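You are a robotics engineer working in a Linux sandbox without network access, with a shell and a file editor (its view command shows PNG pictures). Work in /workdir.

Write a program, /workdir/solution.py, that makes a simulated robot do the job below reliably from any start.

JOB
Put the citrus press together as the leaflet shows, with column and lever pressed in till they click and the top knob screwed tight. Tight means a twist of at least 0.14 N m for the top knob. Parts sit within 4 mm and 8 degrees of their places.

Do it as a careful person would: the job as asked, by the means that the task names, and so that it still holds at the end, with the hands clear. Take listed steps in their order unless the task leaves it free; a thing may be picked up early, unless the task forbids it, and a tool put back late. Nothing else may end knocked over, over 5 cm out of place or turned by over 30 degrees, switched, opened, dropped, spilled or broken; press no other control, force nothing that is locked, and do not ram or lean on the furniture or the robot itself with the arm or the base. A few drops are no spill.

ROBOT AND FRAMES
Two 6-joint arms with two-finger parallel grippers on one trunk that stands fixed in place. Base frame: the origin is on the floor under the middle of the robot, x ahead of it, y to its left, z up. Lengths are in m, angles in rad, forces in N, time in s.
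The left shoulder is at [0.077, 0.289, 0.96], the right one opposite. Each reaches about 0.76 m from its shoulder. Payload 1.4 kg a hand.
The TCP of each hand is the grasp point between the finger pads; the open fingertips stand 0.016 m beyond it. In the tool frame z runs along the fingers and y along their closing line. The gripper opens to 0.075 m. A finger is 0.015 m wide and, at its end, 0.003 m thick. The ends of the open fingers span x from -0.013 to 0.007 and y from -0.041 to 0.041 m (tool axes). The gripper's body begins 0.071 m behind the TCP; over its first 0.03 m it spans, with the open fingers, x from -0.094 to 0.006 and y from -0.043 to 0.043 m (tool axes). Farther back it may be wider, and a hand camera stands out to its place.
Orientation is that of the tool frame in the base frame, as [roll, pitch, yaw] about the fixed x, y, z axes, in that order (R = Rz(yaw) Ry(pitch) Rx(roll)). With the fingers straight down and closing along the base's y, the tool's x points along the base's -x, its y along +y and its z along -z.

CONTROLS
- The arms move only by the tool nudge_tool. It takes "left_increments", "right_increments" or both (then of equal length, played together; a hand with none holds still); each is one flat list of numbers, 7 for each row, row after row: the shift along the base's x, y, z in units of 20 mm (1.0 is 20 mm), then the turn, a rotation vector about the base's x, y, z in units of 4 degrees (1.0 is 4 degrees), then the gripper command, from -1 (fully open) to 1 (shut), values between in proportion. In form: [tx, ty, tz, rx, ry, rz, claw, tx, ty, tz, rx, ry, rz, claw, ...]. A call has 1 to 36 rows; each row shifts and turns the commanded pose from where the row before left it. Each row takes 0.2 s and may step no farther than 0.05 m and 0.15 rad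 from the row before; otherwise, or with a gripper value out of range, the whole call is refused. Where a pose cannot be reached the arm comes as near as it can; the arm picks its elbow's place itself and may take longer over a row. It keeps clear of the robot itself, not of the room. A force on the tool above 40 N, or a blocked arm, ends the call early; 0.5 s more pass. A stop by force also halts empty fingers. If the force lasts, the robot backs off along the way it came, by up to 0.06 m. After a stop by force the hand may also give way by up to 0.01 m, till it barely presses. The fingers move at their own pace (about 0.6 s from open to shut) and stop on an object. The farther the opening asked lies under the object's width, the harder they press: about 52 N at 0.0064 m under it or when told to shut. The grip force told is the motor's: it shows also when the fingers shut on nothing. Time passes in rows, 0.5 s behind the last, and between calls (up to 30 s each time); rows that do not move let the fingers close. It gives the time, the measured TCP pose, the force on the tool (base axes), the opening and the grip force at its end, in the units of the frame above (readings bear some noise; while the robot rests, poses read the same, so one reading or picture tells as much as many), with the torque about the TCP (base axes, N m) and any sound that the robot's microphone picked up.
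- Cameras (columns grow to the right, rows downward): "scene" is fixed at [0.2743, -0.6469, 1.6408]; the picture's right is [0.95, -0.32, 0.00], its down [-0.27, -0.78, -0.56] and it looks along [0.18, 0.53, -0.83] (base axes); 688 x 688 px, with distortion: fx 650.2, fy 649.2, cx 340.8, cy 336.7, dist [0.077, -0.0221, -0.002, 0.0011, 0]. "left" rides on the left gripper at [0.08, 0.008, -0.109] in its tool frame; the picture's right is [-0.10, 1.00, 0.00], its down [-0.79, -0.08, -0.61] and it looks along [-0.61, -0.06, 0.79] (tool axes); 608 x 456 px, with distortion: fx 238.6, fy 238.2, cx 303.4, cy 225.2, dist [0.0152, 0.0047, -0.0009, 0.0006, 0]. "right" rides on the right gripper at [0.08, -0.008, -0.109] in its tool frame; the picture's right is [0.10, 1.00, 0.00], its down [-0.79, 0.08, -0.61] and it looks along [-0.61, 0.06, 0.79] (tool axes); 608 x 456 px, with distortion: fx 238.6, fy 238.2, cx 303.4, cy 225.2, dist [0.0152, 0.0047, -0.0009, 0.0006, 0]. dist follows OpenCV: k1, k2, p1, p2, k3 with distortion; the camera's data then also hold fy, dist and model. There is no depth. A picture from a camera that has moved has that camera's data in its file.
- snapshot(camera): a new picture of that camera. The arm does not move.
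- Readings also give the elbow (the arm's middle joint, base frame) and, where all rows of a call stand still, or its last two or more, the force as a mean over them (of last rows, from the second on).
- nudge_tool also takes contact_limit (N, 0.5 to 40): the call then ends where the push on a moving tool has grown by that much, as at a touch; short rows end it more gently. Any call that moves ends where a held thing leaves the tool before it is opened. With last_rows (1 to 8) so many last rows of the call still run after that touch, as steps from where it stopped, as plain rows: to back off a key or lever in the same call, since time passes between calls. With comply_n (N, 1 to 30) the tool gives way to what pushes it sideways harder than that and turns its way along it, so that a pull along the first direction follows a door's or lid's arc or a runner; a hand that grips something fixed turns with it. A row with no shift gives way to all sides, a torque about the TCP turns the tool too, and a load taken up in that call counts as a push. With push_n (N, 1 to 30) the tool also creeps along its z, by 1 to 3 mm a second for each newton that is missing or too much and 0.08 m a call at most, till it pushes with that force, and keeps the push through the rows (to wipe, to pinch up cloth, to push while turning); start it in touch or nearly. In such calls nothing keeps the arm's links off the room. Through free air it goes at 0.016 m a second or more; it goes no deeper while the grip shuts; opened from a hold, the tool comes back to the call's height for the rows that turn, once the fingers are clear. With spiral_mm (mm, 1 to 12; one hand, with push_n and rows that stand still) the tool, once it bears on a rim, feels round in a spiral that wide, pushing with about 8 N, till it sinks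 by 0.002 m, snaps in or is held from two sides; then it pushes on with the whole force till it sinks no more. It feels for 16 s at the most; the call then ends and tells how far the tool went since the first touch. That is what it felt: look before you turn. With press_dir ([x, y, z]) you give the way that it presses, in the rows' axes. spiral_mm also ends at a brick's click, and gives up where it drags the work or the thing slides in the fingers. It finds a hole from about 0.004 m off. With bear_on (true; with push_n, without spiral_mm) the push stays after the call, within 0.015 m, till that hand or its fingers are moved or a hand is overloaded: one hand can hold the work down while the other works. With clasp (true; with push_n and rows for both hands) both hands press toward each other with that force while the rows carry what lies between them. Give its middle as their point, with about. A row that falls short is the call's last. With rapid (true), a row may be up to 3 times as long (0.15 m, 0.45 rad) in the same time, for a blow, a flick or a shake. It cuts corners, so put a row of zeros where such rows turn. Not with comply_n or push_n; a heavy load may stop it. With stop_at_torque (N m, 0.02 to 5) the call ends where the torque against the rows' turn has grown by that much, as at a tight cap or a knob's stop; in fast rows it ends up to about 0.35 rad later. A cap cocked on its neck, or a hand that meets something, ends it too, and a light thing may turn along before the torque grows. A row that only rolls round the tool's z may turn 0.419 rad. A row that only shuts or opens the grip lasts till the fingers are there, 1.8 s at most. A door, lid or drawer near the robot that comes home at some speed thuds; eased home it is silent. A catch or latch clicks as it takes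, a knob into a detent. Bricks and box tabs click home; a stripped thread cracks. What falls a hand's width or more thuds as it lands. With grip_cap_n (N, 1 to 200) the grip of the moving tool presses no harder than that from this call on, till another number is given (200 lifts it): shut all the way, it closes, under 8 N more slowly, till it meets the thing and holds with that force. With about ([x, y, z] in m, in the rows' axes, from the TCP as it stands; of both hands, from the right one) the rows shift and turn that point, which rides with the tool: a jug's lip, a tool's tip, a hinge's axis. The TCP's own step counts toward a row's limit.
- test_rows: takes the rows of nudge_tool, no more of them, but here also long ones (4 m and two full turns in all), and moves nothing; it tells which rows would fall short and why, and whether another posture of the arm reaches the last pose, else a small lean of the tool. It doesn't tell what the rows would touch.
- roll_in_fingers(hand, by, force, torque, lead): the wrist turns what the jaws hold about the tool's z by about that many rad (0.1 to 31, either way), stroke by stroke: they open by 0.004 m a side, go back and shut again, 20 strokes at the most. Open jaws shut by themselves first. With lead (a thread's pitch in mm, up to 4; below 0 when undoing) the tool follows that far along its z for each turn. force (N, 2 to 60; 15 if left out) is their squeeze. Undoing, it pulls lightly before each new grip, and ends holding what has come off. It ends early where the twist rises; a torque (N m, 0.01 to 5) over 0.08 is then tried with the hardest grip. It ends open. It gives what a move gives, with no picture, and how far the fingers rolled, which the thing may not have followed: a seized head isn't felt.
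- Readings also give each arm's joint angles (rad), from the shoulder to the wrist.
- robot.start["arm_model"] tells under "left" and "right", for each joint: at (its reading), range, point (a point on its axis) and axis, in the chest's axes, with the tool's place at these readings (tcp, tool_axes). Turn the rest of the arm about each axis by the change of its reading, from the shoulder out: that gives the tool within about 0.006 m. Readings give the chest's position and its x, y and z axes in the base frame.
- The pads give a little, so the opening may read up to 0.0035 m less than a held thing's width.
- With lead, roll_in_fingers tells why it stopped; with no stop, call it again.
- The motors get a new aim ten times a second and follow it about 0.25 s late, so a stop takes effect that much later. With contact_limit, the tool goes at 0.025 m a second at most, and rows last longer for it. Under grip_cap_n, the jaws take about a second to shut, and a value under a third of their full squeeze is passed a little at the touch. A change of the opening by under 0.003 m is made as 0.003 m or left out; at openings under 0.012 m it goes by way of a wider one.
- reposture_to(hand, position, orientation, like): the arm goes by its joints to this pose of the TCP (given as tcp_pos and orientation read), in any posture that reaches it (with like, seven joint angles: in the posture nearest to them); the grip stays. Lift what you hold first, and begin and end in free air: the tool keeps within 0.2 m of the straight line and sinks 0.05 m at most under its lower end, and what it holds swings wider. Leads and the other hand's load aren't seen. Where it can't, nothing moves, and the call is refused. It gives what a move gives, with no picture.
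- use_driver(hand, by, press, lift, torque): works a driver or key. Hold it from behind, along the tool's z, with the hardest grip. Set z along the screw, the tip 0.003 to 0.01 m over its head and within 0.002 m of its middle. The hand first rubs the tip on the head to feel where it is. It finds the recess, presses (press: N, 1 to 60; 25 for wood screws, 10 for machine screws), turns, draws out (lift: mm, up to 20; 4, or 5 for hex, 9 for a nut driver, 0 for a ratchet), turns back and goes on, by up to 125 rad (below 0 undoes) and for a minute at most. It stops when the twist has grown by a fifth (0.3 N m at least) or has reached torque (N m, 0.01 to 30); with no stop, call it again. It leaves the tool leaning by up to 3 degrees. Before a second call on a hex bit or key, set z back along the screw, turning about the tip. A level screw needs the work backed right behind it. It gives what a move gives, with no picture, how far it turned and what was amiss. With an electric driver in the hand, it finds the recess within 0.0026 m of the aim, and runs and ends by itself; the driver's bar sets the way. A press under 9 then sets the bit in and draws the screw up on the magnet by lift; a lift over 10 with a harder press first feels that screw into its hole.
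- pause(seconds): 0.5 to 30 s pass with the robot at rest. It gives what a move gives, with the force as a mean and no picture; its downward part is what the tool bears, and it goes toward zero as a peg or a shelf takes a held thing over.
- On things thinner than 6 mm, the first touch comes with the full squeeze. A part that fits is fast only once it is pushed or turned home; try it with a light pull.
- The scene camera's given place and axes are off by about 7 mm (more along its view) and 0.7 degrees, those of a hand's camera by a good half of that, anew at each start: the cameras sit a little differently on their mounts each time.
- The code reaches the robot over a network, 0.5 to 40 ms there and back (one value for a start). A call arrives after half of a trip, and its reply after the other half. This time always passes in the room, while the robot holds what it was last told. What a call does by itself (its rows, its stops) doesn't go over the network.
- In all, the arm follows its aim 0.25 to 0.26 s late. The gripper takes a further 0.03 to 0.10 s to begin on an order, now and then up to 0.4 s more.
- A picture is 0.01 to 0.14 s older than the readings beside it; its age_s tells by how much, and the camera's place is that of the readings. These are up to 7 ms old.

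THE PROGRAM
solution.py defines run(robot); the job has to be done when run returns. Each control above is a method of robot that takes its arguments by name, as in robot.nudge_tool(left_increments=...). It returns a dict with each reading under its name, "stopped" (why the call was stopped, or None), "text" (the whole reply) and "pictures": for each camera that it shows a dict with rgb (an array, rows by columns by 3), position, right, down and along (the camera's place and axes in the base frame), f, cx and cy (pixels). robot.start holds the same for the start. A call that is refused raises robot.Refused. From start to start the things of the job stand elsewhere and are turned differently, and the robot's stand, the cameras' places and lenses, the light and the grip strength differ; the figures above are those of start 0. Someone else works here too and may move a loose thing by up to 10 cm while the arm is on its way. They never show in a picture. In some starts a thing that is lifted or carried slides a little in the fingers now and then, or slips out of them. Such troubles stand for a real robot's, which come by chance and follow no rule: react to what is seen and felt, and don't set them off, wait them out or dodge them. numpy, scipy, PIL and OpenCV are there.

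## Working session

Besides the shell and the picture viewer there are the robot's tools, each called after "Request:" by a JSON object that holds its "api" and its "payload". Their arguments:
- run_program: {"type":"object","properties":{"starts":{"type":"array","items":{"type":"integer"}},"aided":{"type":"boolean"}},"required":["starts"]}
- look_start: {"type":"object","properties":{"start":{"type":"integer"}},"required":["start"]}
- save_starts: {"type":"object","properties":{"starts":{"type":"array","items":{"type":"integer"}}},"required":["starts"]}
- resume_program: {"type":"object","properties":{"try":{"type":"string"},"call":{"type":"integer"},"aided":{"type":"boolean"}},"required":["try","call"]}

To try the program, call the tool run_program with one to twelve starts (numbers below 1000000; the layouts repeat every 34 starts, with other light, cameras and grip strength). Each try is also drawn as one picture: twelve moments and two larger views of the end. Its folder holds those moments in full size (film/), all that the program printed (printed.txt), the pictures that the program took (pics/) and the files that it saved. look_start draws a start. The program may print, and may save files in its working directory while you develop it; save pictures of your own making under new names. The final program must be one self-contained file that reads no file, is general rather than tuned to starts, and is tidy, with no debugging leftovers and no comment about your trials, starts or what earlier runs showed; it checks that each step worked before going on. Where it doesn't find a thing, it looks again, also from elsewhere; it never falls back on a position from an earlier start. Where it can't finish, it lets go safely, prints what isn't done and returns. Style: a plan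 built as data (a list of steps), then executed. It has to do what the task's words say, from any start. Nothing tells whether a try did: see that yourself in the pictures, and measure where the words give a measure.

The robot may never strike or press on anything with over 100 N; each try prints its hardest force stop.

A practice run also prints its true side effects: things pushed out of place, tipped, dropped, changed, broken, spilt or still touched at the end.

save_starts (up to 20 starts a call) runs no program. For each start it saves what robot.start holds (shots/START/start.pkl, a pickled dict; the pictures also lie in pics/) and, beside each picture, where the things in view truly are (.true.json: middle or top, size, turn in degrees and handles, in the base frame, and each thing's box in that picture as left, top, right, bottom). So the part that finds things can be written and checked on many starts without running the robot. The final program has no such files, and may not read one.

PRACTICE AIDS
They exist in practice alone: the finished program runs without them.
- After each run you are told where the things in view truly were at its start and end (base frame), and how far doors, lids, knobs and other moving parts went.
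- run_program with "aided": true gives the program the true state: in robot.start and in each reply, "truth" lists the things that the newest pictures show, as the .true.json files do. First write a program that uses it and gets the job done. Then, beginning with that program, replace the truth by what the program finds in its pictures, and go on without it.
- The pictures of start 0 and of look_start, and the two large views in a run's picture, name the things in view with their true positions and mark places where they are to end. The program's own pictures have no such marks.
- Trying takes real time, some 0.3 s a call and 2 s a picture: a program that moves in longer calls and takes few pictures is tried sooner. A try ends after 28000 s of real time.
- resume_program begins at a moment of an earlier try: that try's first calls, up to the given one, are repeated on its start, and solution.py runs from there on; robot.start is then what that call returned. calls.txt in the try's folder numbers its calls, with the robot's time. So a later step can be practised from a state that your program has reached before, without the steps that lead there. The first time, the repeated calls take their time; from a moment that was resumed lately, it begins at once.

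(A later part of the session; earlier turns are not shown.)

```bash
cd /workdir; cat src/i_finder.py
```

```text
# ---------------------------------------------------------------- finding things

SURVEY = [("left", (0.34, 0.27)), ("left", (0.58, 0.22)), ("left", (0.58, -0.05)), ("left", (0.34, 0.0)),
          ("right", (0.34, -0.22)), ("right", (0.58, -0.25)), ("right", (0.58, -0.52)), ("right", (0.34, -0.5))]
COLUMN_BODY = 0.204
END_FOR_END = shift(z=COLUMN_BODY) @ rot_x(np.pi)
SEARCHED = np.array([(0.1, -0.8), (0.95, 0.46)])


class Volume:
    """The colours that some pictures show at each point of a grid over the table, leaving out the things that are known."""

    def __init__(self, views, known, cell, height):
        self.cell, self.border = cell, 30
        self.low = np.r_[SEARCHED[0] - self.border * cell, TABLE_TOP + cell / 2]
        self.shape = np.r_[np.ceil(np.ptp(SEARCHED, axis=0) / cell) + 2 * self.border, np.ceil(height / cell)].astype(int)
        cells = np.indices(self.shape[:2] - 2 * self.border).reshape(2, -1).T + self.border
        self.feet, self.spots = cells @ (self.shape[1] * self.shape[2], self.shape[2]), self.low[:2] + cells * cell
        self.tints, weights = np.zeros((self.shape.prod(), 6), np.float32), np.zeros(self.shape.prod(), np.float32)
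        least = np.ones_like(weights)
        for view in views:
            clear = view.clear_of(known)
            for layer in range(self.shape[2]):
                points = np.c_[self.spots, np.full(len(cells), self.low[2] + layer * cell)]
                shown = np.flatnonzero(view.shows(points))
                u, v = view.cells(view.project(points[shown]))
                shown, tints = shown[clear[v, u]], view.tints[v, u][clear[v, u]] * view.TINT
                at, weight = self.feet[shown] + layer, np.minimum(view.focal[0] * MM / view.depth(points[shown]), 0.9) ** 2
                self.tints[at] += weight[:, None] * tints
                weights[at] += weight
                least[at] = np.minimum(least[at], tints[:, NOT_WOOD])
        wood = (self.tints[:, NOT_WOOD] < 0.3 * weights).reshape(self.shape)[..., 0]
        self.tints /= weights[:, None] + 0.015
        self.filled = (self.tints[:, NOT_WOOD] + np.where(weights > 0, least, 0.5)) / 2
        patches, count = ndimage.label(ndimage.binary_opening(wood, iterations=2))
        self.table = np.zeros(wood.shape, np.uint8)
        if count:
            sizes = np.bincount(patches[patches > 0])
            top = np.argwhere((sizes > 0.1 * sizes.max())[patches])
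            cv2.fillConvexPoly(self.table, cv2.convexHull(top[:, ::-1].astype(np.int32)), 1)

    def offsets(self, points):
        cells = np.round(points / self.cell - (0, 0, 0.5)).astype(int)
        return np.clip(cells, (-self.border, -self.border, 0), (self.border, self.border, self.shape[2] - 1)) @ (
            self.shape[1] * self.shape[2], self.shape[2], 1)

    def candidates(self, part, rest, count):
        """The poses at which the part's colours are there and the space around it is empty, best first."""
        chance, found, half = np.random.default_rng(0), [], self.shape[2] * self.cell / 2
        tinted = ndimage.maximum_filter(self.tints[:, part.tint].reshape(self.shape).max(2), 7)
        tinted *= part.name in ("base", "leaflet") or self.table
        hopeful = np.flatnonzero(tinted.ravel()[self.feet // self.shape[2]] > 0.35)
        rest = shift(*-carry(rest, part.mesh.centre)[:2]) @ rest
        inside, outside = (chance.permutation(points[abs(carry(rest, points)[:, 2] - half) < half + slack])[:140]
                           for points, slack in ((part.hull, 0.002), (part.halo, 0)))
        turns = part.turns if abs(rest[2, 2]) > 0.99 else 1
        for yaw in np.arange(*part.headings / turns - (0, 0.01), np.clip(0.011 / part.mesh.radius, 0.08, 0.4)):
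            T = rot_z(yaw) @ rest
            within, without, tints = self.offsets(carry(T, inside)), self.offsets(carry(T, outside)), part.tints(inside)
            likely = hopeful[self.tints[self.feet[hopeful, None] + within[:16], tints[:16]].mean(1) > 0.3]
            feet = self.feet[likely, None]
            score = self.tints[feet + within, tints].mean(1) - self.filled[feet + without].mean(1)
            found += [(score[k], shift(*self.spots[likely[k]], TABLE_TOP) @ T) for k in np.argsort(-score)[:300]]
        chosen = []
        for score, T in sorted(found, key=lambda one: -one[0]):
            if len(chosen) == count or score < 0.05:
                break
            if all(np.linalg.norm(carry(T, part.mesh.centre) - carry(kept, part.mesh.centre)) > max(0.025, 0.3 * part.mesh.radius)
                   or (abs(part.alike @ inv(kept)[None] @ T - np.eye(4))[:, :3, :3].max((1, 2)).min() > 0.7) for kept in chosen):
                chosen.append(T)
        return chosen


def level(fit):
    return nudged(fit.expected, fit.twist * (1, 1, 0, 0, 0, 1))


class Finder:
    def __init__(self, rig):
        self.rig, self.belief, self.eyes, self.met = rig, rig.belief, [], set()

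    def look_over(self, hand, spot, distances):
        """A picture of a spot from well above it, and from elsewhere than before; None if there is no such place."""
        rig, target = self.rig, np.r_[spot, TABLE_TOP + 0.02][:3]
        rig.park(other_hand(hand))
        q, rays, aside = rig.viewpoints(hand, target, distances)
        new = np.min([np.linalg.norm(target + rays - eye, axis=1) for eye in self.eyes] + [np.full(len(q), 0.12)], 0)
        score = 2 * np.minimum(unit(rays)[:, 2], 0.9) + 8 * new - 0.5 * aside - 0.15 * np.linalg.norm(q - rig.joints(hand), axis=1)
        if not rig.travel_to_best(hand, q, score):
            return None
        self.eyes.append(self.belief.pose(hand + " camera")[:3, 3])
        return rig.picture(hand)

    def tour(self, stops, distances):
        """A picture of the whole scene, and one of each spot by the hand that is named with it."""
        for hand in HANDS:
            self.rig.park(hand)
        views = [self.rig.picture("scene")] + [self.look_over(hand, spot, distances) for hand, spot in stops]
        return [view for view in views if view is not None and view.tints is not None]

    def close_ups(self, spot):
        near, far = nearer_first(spot)
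        return self.tour([(far, spot), (near, spot), (near, spot)], (0.24, 0.3, 0.36))

    def missing(self):
        return [name for name in PARTS if name not in self.belief.local]

    def search(self, views=()):
        """Look till nothing is missing: in the given pictures first, then all over the table, from new places each time."""
        for attempt in range(not views, 4):
            if not self.missing():
                return
            views = self.tour(SURVEY, (0.34, 0.4) if attempt < 2 else (0.27, 0.34)) if attempt else views
            self.drop_unseen(views)
            if "base" in self.missing():
                self.find_base(views)
            if "leaflet" in self.missing() and "base" in self.belief.local:
                self.find(["leaflet"], views, cell=0.008, height=0.03)
            if "base" in self.belief.local:
                self.find([name for name in self.missing() if name != "leaflet"], views)
        if self.missing():
            raise Snag("not found: " + ", ".join(self.missing()))

    def drop_unseen(self, views):
        """Forget the loose things that the pictures do not show where they were: what falls may knock others aside."""
        loose = [name for name in self.belief.parts(None) if PARTS[name].pinches and name != "base" and self.belief.on_table(name)]
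        for view in self.revisit(views):
            self.rig.study(view, only=self.belief.parts())
        for name in loose:
            if self.rig.missed[name] > 1:
                log('doubted',name)
                self.belief.forget(name)

    def revisit(self, views):
        """Go through earlier pictures, with the belief's arm put back to where each was taken."""
        for view in views:
            now = self.rig.joints(view.camera) if view.camera in HANDS else None
            if now is not None:
                self.belief.moved(view.camera, view.posture)
            view.pose = self.belief.pose(view.camera + " camera")
            yield view
            view.pose = self.belief.pose(view.camera + " camera")
            if now is not None:
                self.belief.moved(view.camera, now)

    def known(self):
        return [(PARTS[name].mesh, self.belief.pose(name)) for name in self.belief.parts()]

    @staticmethod
    def clearest(part, T, views):
        def size(view):
            points = carry(T, part.hull)
            return view.shows(points).mean() ** 2 * min(view.focal[0] * MM / max(view.depth(points.mean(0)), 0.05), 1.0)

        return sorted(views, key=size, reverse=True)[:4]

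    def checked(self, part, T, views, on_table=True):
        """A candidate laid onto the edges of the pictures that show it best: how well it fits (1 as usual), and its better pose."""
        supports, phases, place = [], part.phases, max(4, 0.1 * part.mesh.radius / MM)
        for view in self.clearest(part, T, views):
            doubt = resting_doubt(part.name, place, 6) + spread_of(1.5, 0.3) if on_table else spread_of((2, 2, 5), (3, 3, 5))
            fit = max((Fit(view, part.mesh, T @ phase, doubt, self.known()) for phase in phases), key=lambda fit: fit.support)
            if fit.seen > 25:
                supports.append(fit.support / part.crisp)
                if supports[-1] > 0.6:
                    T, phases = level(fit) if on_table else fit.pose, phases[:1]
            if len(supports) == 2 and max(supports) < 0.5:
                break
        return (np.mean(sorted(supports)[-3:]) if len(supports) > 1 else 0.0), T

    def propped(self, part, T, views):
        """Like checked, for a candidate that may lean on something."""
        doubt, T = spread_of((6, 6, 7), (9, 9, 7)), raised(T, 0.005)
        for view in self.clearest(part, T, views):
            fit = Fit(view, part.mesh, T, doubt, self.known())
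            if fit.seen > 25 and fit.support > 0.65 * part.crisp:
                T, doubt = fit.pose, fit.left + spread_of(2.5, 3)
        rating, T = self.checked(part, T, views, False)
        return (rating - 0.12) * (carry(T, part.hull)[:, 2].min() > TABLE_TOP - 0.004), T

    def rated(self, part, volume, views, count):
        """Ratings and poses for a part. One that was met before may have fallen over since, or onto something."""
        fallen = part.name in self.met
        guesses = [T for rest in (part.falls if fallen else [part.rest]) for T in volume.candidates(part, rest, count)]
        options = sorted((self.checked(part, T, views) for T in guesses), key=lambda option: -option[0])
        if fallen and options and options[0][0] < 0.92:
            options += [self.propped(part, T, views) for _, T in options[:5]]
        return options

    def overlaps(self, part, T):
        points = carry(T, part.hull)
        return any((PARTS[name].solid.distance(carry(inv(self.belief.pose(name)), points)) < 0).mean() > 0.04
                   or (part.solid.distance(carry(inv(T) @ self.belief.pose(name), PARTS[name].hull)) < 0).mean() > 0.04
                   for name in self.belief.parts())

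    def find(self, names, views, cell=0.005, height=0.065):
        """Take those of the named things into the belief that the pictures show, the clearest first."""
        found, before = [], None
        while len(found) not in (before, len(names)):
            volume, before = Volume(list(self.revisit(views)), self.known(), cell, height), len(found)
            many = len(names) - before > 3 and not found
            options = [(*option, name) for name in names if name not in found
                       for option in self.rated(PARTS[name], volume, views, 6 if many else 8)]
            del volume
            for rating, T, name in sorted(options, key=lambda option: -option[0]):
                if rating > (0.85 if many else 0.68) and name not in found and not self.overlaps(PARTS[name], T):
                    self.admit(name, T)
                    found.append(name)
        for view in self.revisit(views):
            self.rig.study(view, only=found)
        if "column" in found:
            self.turn_stud_right(views)

    def admit(self, name, T):
        part = PARTS[name]
        doubt = resting_doubt(name, 5, 4) if part.lies_flat(T) else spread_of(4, 4)
        doubt[3:, 3:] += np.outer(T[:3, 2], T[:3, 2]) * (len(part.phases) > 1) * (90 * DEG) ** 2
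        self.belief.put(name, T, doubt)
        self.rig.missed[name] = 0
        self.met.add(name)

    def find_among(self, name, poses, views, need):
        """Take a part into the belief if the pictures show it near one of the poses; tells whether they do."""
        views = list(self.revisit(views))
        options, lowest = [self.checked(PARTS[name], T, views, False) for T in poses], min(T[2, 3] for T in poses)
        rating, T = max(((rating * (T[2, 3] > lowest - 0.007), T) for rating, T in options), key=lambda option: option[0])
        log('among',name,rating)
        if rating > need:
            self.belief.put(name, T, spread_of(3, 3))
            for view in self.revisit(views):
                self.rig.study(view, [name], only=[name])
        return rating > need

    def turn_stud_right(self, views):
        """The column's ends look much alike; the stud's is the one beyond which a narrow ridge, duller than the wood, goes on."""
        for tip in carry(self.belief.pose("column"), np.outer((0, COLUMN_BODY), UP)):
            view = self.look_over(nearer_first(tip)[0], tip, (0.22, 0.27, 0.33))
            if view is not None and view.tints is not None:
                self.rig.study(view, ["column"])
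                views = [*views, view]
        T, votes, weights = self.belief.pose("column"), np.zeros(2), np.zeros(2)
        for view, end in itertools.product(list(self.revisit(views)), (0, 1)):
            axis = carry(T, np.outer(end * COLUMN_BODY + (2 * end - 1) * np.arange(-4, 22) * MM, UP))
            grid = axis + np.arange(-10, 11)[:, None, None] * MM * unit(np.cross(T[:3, 2], axis[4] - view.pose[:3, 3]))
            if view.shows(grid[2:-2]).all():
                pixels = view.project(grid).astype(np.float32)
                tone = ndimage.uniform_filter1d(cv2.remap(view.tones, pixels, None, cv2.INTER_LINEAR) @ (0.5, 1, 1) * view.TONE, 3, 0)
                dip = np.maximum(np.minimum(tone[1:8], tone[13:20]) - tone[7:14], 0)
                weight = np.linalg.det(pixels[[11, 10], [4, 5]] - pixels[10, 4]) ** 2
                votes[end] += weight * ndimage.uniform_filter1d(dip ** 0.7, 9, 1)[:, 4:].max()
                weights[end] += weight
        beyond = (votes + 0.015 * 0.25) / (weights + 0.015)
        log('stud',beyond,weights)
        if beyond[0] > beyond[1]:
            self.belief.put("column", T @ END_FOR_END, resting_doubt("column", 5, 1))
            for view in self.revisit(views):
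                self.rig.study(view, only=["column"])

    def find_base(self, views):
        """The base is found in one picture alone; by it the cameras of all the others are set right."""
        part, options = PARTS["base"], []
        for view in self.revisit(views):
            for T in Volume([view], [], 0.008, 0.05).candidates(part, part.rest, 3):
                fit = Fit(view, part.mesh, T, spread_of((14, 14, 6), (2, 2, 12)))
                options.append((fit.support * min(fit.seen, 150), fit.support, level(fit), view))
        _, support, T, first = max(options, key=lambda option: option[0], default=(0, 0, None, None))
        if support > 0.55:
            self.belief.put("base", T, resting_doubt("base", 30, 6))
            self.rig.missed["base"] = 0
            for view in self.revisit([first] + [view for view in views if view is not first]):
                self.belief.sight(view, "base", 0.5)

    def calibrate(self, hand):
        """Look at the base from two quite different postures, to learn how this arm's readings are off."""
        rig, centre = self.rig, carry(self.belief.pose("base"), PARTS["base"].mesh.centre)
        rig.park(other_hand(hand))
        for liking in (-1, 1):
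            q, rays, aside = rig.viewpoints(hand, centre, (0.28, 0.34))
            score = (liking * np.linalg.norm(q - rig.joints(hand), axis=1) - 0.3 * aside - 3 * np.maximum(0.6 - unit(rays)[:, 2], 0)
                     - 9 * (self.belief.arms[hand].tool(q)[:, 2, 3] < TABLE_TOP + 0.12))
            if rig.travel_to_best(hand, q, score):
                rig.look(hand)
```

```bash
cd /workdir; cat src/k_fitter.py
```

```text
# ---------------------------------------------------------------- mounting

@dataclass
class Handle:
    """Where a standing part is pinched to press it in: a height on it, the point of the tool that goes there, the opening."""
    height: float
    point: tuple
    opening: float


@dataclass
class Step:
    """A part goes onto its host. It meets the host `entry` above its seat, is brought in `rise` above it and comes to rest at
    `rest` before it is pressed in by its handle or screwed down."""
    part: str
    host: str
    entry: float
    rise: float
    rest: float = 0.0
    grip: float = 200
    handle: Handle = None
    screwed: bool = False


class Fitter:
    def __init__(self, rig):
        self.rig, self.belief, self.hands, self.finder = rig, rig.belief, Hands(rig), Finder(rig)
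        self.area, self.clicks_before, self.tried = None, 0, []

    def stand_back(self):
        """Put back what is still held, and get both hands clear."""
        rig, hands = self.rig, self.hands
        with suppress(Snag):
            if hands.holds():
                hands.set_down(hands.origin)
        for hand in HANDS:
            with suppress(Snag):
                if not (hands.holds() and hands.held.hand == hand):
                    hands.free(hand)
                    rig.park(hand)

    def carry_out(self, action, step):
        """Do one entry of the plan, and after a snag take stock and try anew."""
        self.tried, snagged = [], False
        for _ in range(ATTEMPTS):
            try:
                if snagged:
                    self.take_stock(step)
                return action(self, step)
            except Snag as snag:
                print(f"{step.part}: {snag}")
                log('SNAG',snag)
                snagged = True
        raise Snag(f"the {step.part} gives too much trouble")

    def survey(self, _):
        """Find all things, and learn how the arms' readings are off."""
        self.finder.search()
        for hand in HANDS:
            self.finder.calibrate(hand)
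        self.area = cv2.convexHull(np.vstack([carry(self.belief.pose(step.part), PARTS[step.part].hull)[:, :2]
                                              for step in (BASE, *STEPS)]).astype(np.float32))[:, 0]

    def draw_near(self, step):
        """Slide the base a little toward the nearer arm if its socket is at the edge of reach."""
        self.get_bearings(step)
        part, lies = PARTS[step.part], self.belief.pose(step.part)
        hand = nearer_first(lies[:3, 3])[0]
        way, room = (SHOULDER[hand] - lies[:3, 3]) * (1, 1, 0), Room(self.belief, hand, [step.part])
        goal = shift(*DRAWN * unit(way)) @ lies
        if np.linalg.norm(way) > FAR and room.to_things(carry(goal, part.hull)) > 0.008:
            grasps, price, widths = part.grasps
            ends = [Access(room, grasps, widths, T[None], PICK_RISE, PICK_GAP, 0) for T in (lies, goal)]
            for row, cost in zip(*cheapest_grasps(price, ends)):
                self.hands.drag(step.part, Leg(hand, grasps[row], widths[row], UPRIGHT, goal, cost, True))

    def bring_near(self, step):
        """Move a part to a free spot if those that go on before it would cut it off."""
        coming = [(PARTS[before.part], self.seat(before)) for before in STEPS[:STEPS.index(step)]]

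        def ways():
            return Ways(self.belief, step.part, self.seat(step), step.rise, self.area, self.hands.held, self.tried, coming)

        self.finder.search()
        leg = not self.hands.held and ways().gets_cut_off() and ways().best(direct=False)
        if leg:
            self.tried.append(leg)
            self.hands.take(step.part, leg, step.grip)
        if self.hands.held:
            leg = ways().best(direct=False)
            self.hands.set_down(leg.goal if leg else self.hands.origin)

    def fit(self, step):
        """Mount a part and make it fast."""
        self.get_bearings(step)
        if self.hands.held or not self.seated(step):
            self.mount(step)
        if step.handle and not self.clicked():
            self.press_home(step)
        if step.screwed:
            self.screw(step)
        self.belief.hand_over(step.part, step.host)

    def get_bearings(self, step):
        """Find anew whatever is no longer seen where it was."""
        rig, belief, finder = self.rig, self.belief, self.finder
        rig.look("scene")
        if rig.missed["base"] > 1:
            finder.find_base(finder.tour([], ()))
        if not self.hands.held:
            finder.search()
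            for name in belief.parts(None):
                if rig.missed[name] > 1 and name != "base" and not (name == step.part and self.seated(step)):
                    spot = carry(belief.pose(name), PARTS[name].mesh.centre)
                    log('doubted',name)
                    belief.forget(name)
                    finder.search(finder.close_ups(spot))

    def take_stock(self, step):
        """After a snag: get the hands free and find out where the part has got to."""
        rig, hands, belief, name = self.rig, self.hands, self.belief, step.part
        for hand in HANDS:
            rig.anchor(hand)
        if hands.holds():
            return rig.park(other_hand(hands.held.hand))
        last = belief.pose(name) if name in belief.local else None
        if hands.held:
            hands.give_up()
        for hand in HANDS:
            hands.free(hand)
        if step is BASE:
            return
        seat, lost = self.seat(step), last is None
        last = raised(seat, step.entry) if lost else last
        belief.forget(name)
        on_host = np.linalg.norm(last[:2, 3] - seat[:2, 3]) < 0.05
        views = self.finder.close_ups(carry(seat, PARTS[name].mesh.centre) if on_host else
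                                      np.r_[carry(last, PARTS[name].mesh.centre)[:2], TABLE_TOP + 0.02])
        heights = np.arange(step.rest, min(last[2, 3] - seat[2, 3], step.entry) + 0.012, 0.012)
        poses = [last] + [raised(seat, height) for height in heights]
        if not (on_host and self.finder.find_among(name, poses, views, 0.6 if lost else 0.72)):
            self.finder.search(views)

    def seat(self, step):
        """The pose that the part is to have, reckoned from its host."""
        host, base = PARTS[step.host], self.belief.pose("base")
        if self.belief.carrier.get(step.host) is None:
            return base @ PARTS[step.part].seat
        frame = min(self.belief.pose(step.host) @ host.alike @ inv(host.seat), key=lambda T: gap(T, base)[1])
        if host.turns > 4:
            frame = pose(self.belief.pose(step.host)[:3, 3], base[:3, :3]) @ inv(host.seat)
        return frame @ PARTS[step.part].seat

    def off_seat(self, step):
        seat, lies = self.seat(step), self.belief.pose(step.part)
        return min((twist_between(seat, T) for T in lies @ PARTS[step.part].alike), key=lambda twist: twist[3:] @ twist[3:])

    def seated(self, step):
        off = self.off_seat(step)
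        return np.linalg.norm(off[:2]) < 0.0035 and -0.004 < off[2] < step.rest + 0.0035 and np.linalg.norm(off[3:]) < 7 * DEG

    def next_leg(self, step, daring):
        held = self.hands.held
        ways = Ways(self.belief, step.part, self.seat(step), step.rise, self.area, held, self.tried, daring=daring)
        unfit = held and (held.skew or sum(leg is held for leg in self.tried) > 2)
        return (unfit and ways.best(direct=False)) or ways.best()

    def mount(self, step):
        """Take the part and bring it to its seat: by way of the table if no one grasp will do, and after a shove if none will."""
        hands = self.hands
        for _ in range(10):
            leg = self.next_leg(step, 0)
            stroke = not (leg or hands.held) and best_shove(self.belief, step.part, self.area, self.rig.chance)
            if not (leg or (stroke and self.tried and self.rig.chance.random() < 0.5)):
                leg = self.next_leg(step, 1)
            if not (leg or hands.held):
                log('SHOVE',stroke and stroke[0])
                if not stroke:
                    raise Snag(f"no way to get at the {step.part}")
                hands.shove(step.part, *stroke)
                self.take_stock(step)
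                continue
            self.tried.append(hands.held or leg)
            if not hands.held:
                hands.take(step.part, leg, step.grip)
            elif not (leg and leg.final):
                hands.set_down(leg.goal if leg else hands.origin)
            else:
                try:
                    return self.insert(step, leg)
                except Snag:
                    self.draw_out(step)
                    raise
        raise Snag(f"no grasp brings the {step.part} to its seat")

    def draw_out(self, step):
        """Lift a part that is still held straight off its host. A column that stood high by its stud's length is end for end."""
        rig, hands = self.rig, self.hands
        if hands.holds():
            off = self.off_seat(step)
            if np.linalg.norm(off[:2]) < 0.015 and off[2] < step.rise - 0.005:
                rig.slide(hands.held.hand, raised(rig.tool(hands.held.hand), step.rise - off[2]), 0.007)
                if step.part == "column" and 0.009 < off[2] < 0.015:
                    hands.rename(END_FOR_END)

    def insert(self, step, leg):
        rig, hands, belief, hand, name = self.rig, self.hands, self.belief, leg.hand, step.part
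        turn, helper = inv(self.seat(step)) @ leg.goal, other_hand(hand)

        def at(height):
            return hands.tool_for(raised(self.seat(step) @ turn, height))

        def height():
            return self.off_seat(step)[2]

        def sunk_to(level, pushes, guided=False):
            for force, stir in pushes:
                if rig.opening(hand) > 1.03 * pinched + 0.0005:
                    raise Snag(f"the {name} is being prised out of the fingers")
                if height() < level:
                    break
                if guided:
                    belief.unsettle(hand, spread_of(1, 0.4))
                    belief.pin(name, step.host, at(height()) @ belief.local[name], spread_of((0.6, 0.6, 50), 2))
                rig.trim(hand, -0.6 * self.off_seat(step) * (1, 1, 0, 0, 0, 0))
                rig.press(hand, at(height() - 0.001), force, stir, 2 + int(stir / 0.00025))
                self.trace(step, level)
            return height() < level

        hands.reach(hand, at(step.rise))
        hands.look_at_held()
        rig.slide(hand, at(step.entry + 0.008))
        self.clicks_before, watched, pinched = rig.clicks, False, rig.opening(hand)
        for attempt in range(4):
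            hands.look_at_held([step.host])
            belief.unsettle(hand, spread_of(1.2, 0.5))
            if watched:
                rig.look(helper, [name, step.host])
            watched = hands.watch(helper, carry(self.seat(step), (0, 0, step.entry + 0.005)), hand, watched) or watched
            rig.look(helper if watched else "scene", [name, step.host])
            if rig.missed["base"] > 1:
                raise Snag("the base is not where it was")
            rig.settle(hand, at(step.entry + 0.003), point=belief.local[name][:3, 3])
            rig.slide(hand, at(step.entry - 0.001), 0.002)
            self.trace(step, step.entry - 0.001)
            if sunk_to(max(step.entry - 0.006, step.rest + 0.002), [(force, stir * (1 + attempt / 2)) for force, stir in FEELING]):
                break
            rig.slide(hand, at(step.entry + 0.008))
        else:
            raise Snag(f"the {name} does not go in")
        for level in np.arange(step.rest, height() - 0.002, 0.025)[::-1]:
            rig.slide(hand, at(level), 0.007)
            self.trace(step, level)
            if not sunk_to(level + 0.008, UNJAMMING, step.host == "column"):
                raise Snag(f"the {name} jams")
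        rig.press(hand, at(step.rest), 4)
        self.trace(step, 0)
        if step.screwed:
            self.start_thread(hand, at(step.rest))
        elif step.handle:
            self.bear_down(hand, 21, 0.003)
        hands.let_go()
        hands.withdraw(hand)
        belief.loosen(name, spread_of((2, 2, 3), 1.3))
        if watched:
            rig.look(helper, [name])
        rig.look(hand, [name])
        self.trace(step, 0)
        if not self.seated(step) or rig.missed[name] > 1:
            if not (step.handle and self.clicked()):
                raise Snag(f"the {name} is not on its seat")
            belief.put(name, self.seat(step) @ turn, spread_of(1.5, 1))

    def trace(self, step, level):
        pass

    def clicked(self):
        return self.rig.clicks > self.clicks_before

    def bear_down(self, hand, most, give):
        """Push down harder and harder till a click is heard, the part slides in the fingers or the arm is strained too far."""
        rig, goal = self.rig, self.rig.tool(hand)
        for force in np.arange(9, min(most, 0.36 / rig.strain(hand, rig.joints(hand))), 3.7):
            if self.clicked() or rig.tool(hand)[2, 3] < goal[2, 3] - give - 0.002:
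                break
            rig.jab(hand, goal, force)
            log('jab',force,tw(goal,rig.tool(hand)),self.clicked())

    def press_home(self, step):
        """Pinch a part that stands loose in its socket from above, and press it in."""
        rig, hands, belief, name, handle = self.rig, self.hands, self.belief, step.part, step.handle
        spot, options = carry(belief.pose(name), (0, 0, handle.height)), []
        for hand in HANDS:
            room = rig.room(hand, alone=True)
            for tilt, turn in itertools.product(np.arange(10, 91, 5) * DEG, np.arange(-90, 91, 15) * DEG):
                axes = aimed(np.arctan2(*(spot - SHOULDER[hand])[1::-1]) + turn, tilt)
                tool = pose(spot - axes @ handle.point, axes)
                q = room.arm.joints(np.array([tool, raised(tool, 0.03)]))
                if leeway(q).min() > 0.2 and room.clearance(q, handle.opening, True).min() > 0.001:
                    options.append((rig.strain(hand, q[0]) * rig.chance.uniform(1, 1.2) + 0.001 * abs(turn), hand, tool))
        if not options:
            raise Snag(f"no way to press the {name} in")
        _, hand, tool = min(options, key=lambda option: option[0])
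        grasp = inv(belief.pose(name)) @ tool
        hands.get_ready(hand, handle.opening)
        hands.enter(hand, belief.pose(name) @ grasp, [name])
        rig.settle(hand, belief.pose(name) @ grasp, 0.001, tries=4)
        rig.jaws(hand, 0.0)
        self.bear_down(hand, 48, 0.007)
        rig.jaws(hand, handle.opening)
        hands.withdraw(hand)
        rig.look(hand, [name])
        if not self.clicked():
            raise Snag(f"the {name} does not click")

    def start_thread(self, hand, tool):
        """Turn the held knob onto its thread as far as the arm can."""
        rig, name = self.rig, self.hands.name
        axis, room = pose(self.belief.pose(name)[:3, 3]), rig.room(hand, [name])
        q = room.arm.joints(np.array([axis @ rot_z(-k * 6 * DEG) @ inv(axis) @ tool for k in range(1, 9)]))
        able = leeway(q) > 0.15
        able[able] = room.clearance(q[able], rig.opening(hand) + PICK_GAP) > 0.008
        if able[0]:
            rig.follow(hand, q[np.cumprod(able) > 0])

    def screw(self, step):
        """Run the knob down with a light grip that slips when it is home, then twist it tight with a firm one."""
        rig, hands, belief, name = self.rig, self.hands, self.belief, step.part
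        sweep = widest_sweep(belief, name, self.seat(step))
        if sweep is None:
            raise Snag(f"no way to turn the {name}")
        hand, span, wide = sweep.hand, sweep.first - sweep.last, jaw_gap(sweep.width, PICK_GAP)
        middle = sweep.first - span / 2

        def at(angle):
            return sweep.tool(belief.pose(name)[:3, 3], angle)

        def swing(end):
            start = middle + wrap(heading(rig.tool(hand) @ inv(sweep.grasp)) - middle)
            angles = np.linspace(start, end, 40)
            q = belief.arms[hand].joints(np.array([at(angle) for angle in angles]))
            way = np.r_[0, np.cumsum(np.nan_to_num(abs(np.diff(q, axis=0)).max(1)))]
            angles = np.interp(way[-1] * eased(1 + int(way[-1] / 0.12)), way, angles)
            return rig.follow(hand, belief.arms[hand].joints(np.array([at(angle) for angle in angles])))

        def regrip(end):
            rig.jaws(hand, wide, 200)
            ended = swing(end)
            if ended:
                raise Snag(ended)

        def height():
            belief.loosen(name, spread_of((0.1, 0.1, 1.5), 0.1))
            rig.look(hand, [name])
            return self.off_seat(step)[2]

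        def twisted_tight():
            start = middle + min(span / 2, 25 * DEG)
            swing(start)
            swing(start - 3 * DEG)
            idle = max(rig.twisting(hand), 0.05)
            rig.jaws(hand, 0.0, 40)
            for angle in start - np.arange(4 * DEG, min(span, 42 * DEG), 1.2 * DEG):
                if swing(angle) or rig.twisting(hand) > idle + TIGHT:
                    break
            tight = rig.twisting(hand) > idle + TIGHT
            log('tight',tight,idle,rig.twisting(hand),(start-angle)/DEG)
            regrip(middle)
            return tight

        hands.get_ready(hand, wide)
        hands.enter(hand, at(middle), [name])
        for _ in range(14):
            rig.settle(hand, at(middle), 0.0015, 0.002, tries=2)
            to_go = height() / PITCH * 2 * np.pi
            log('to go',to_go)
            if to_go < 4 and twisted_tight():
                return hands.withdraw(hand)
            swing(sweep.first)
            strokes = int(np.clip(to_go / span + 1, 1, 9 / span + 1))
            for stroke in range(strokes):
                rig.jaws(hand, 0.0, 12)
                if swing(sweep.last) or stroke == strokes - 1:
                    break
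                regrip(sweep.first)
            rig.jaws(hand, wide, 200)
            rig.look(hand, [name])
            regrip(middle)
        raise Snag(f"the {name} does not get tight")


PITCH, TIGHT, DRAWN, ATTEMPTS = 1.25 * MM, 0.28, 0.04, 12
FEELING = [(2, 0), (3, 0), (3, 0.001), (3, 0.0015), (4, 0.002), (4, 0.0035), (6, 0.002)]
UNJAMMING = [(5, 0), (7, 0.002), (10, 0.003)]

BASE = Step("base", "table", 0.0, 0.0)
STEPS = [
    Step("column", "base", 0.027, 0.045, rest=0.001, handle=Handle(0.211, (0.003, 0, 0.012), 0.022)),
    Step("cup", "base", 0.003, 0.03, grip=20),
    Step("spacer", "column", 0.177, 0.2),
    Step("ring arm", "column", 0.137, 0.16),
    Step("funnel", "ring arm", 0.022, 0.045, grip=30),
    Step("strainer", "funnel", 0.012, 0.04, grip=25),
    Step("spring", "column", 0.11, 0.133, grip=20),
    Step("head", "column", 0.062, 0.085),
    Step("buffer", "column", 0.017, 0.04, grip=20),
    Step("knob", "column", 0.012, 0.025, rest=0.008, screwed=True),
    Step("lever", "head", 0.0206, 0.035, rest=0.001, handle=Handle(0.108, (-0.003, 0, 0.004), 0.04)),
]
PLAN = [(Fitter.survey, BASE), (Fitter.draw_near, BASE), *((Fitter.bring_near, step) for step in STEPS[1:]),
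        *((Fitter.fit, step) for step in STEPS)]


def run(robot):
    fitter, left = Fitter(Rig(robot)), list(PLAN)
    try:
        while left:
            fitter.carry_out(*left[0])
            left.pop(0)
    except Snag as snag:
        print(f"Stopped: {snag}. Not done: {', '.join(step.part for action, step in left if action is Fitter.fit)}.")
    fitter.stand_back()
```

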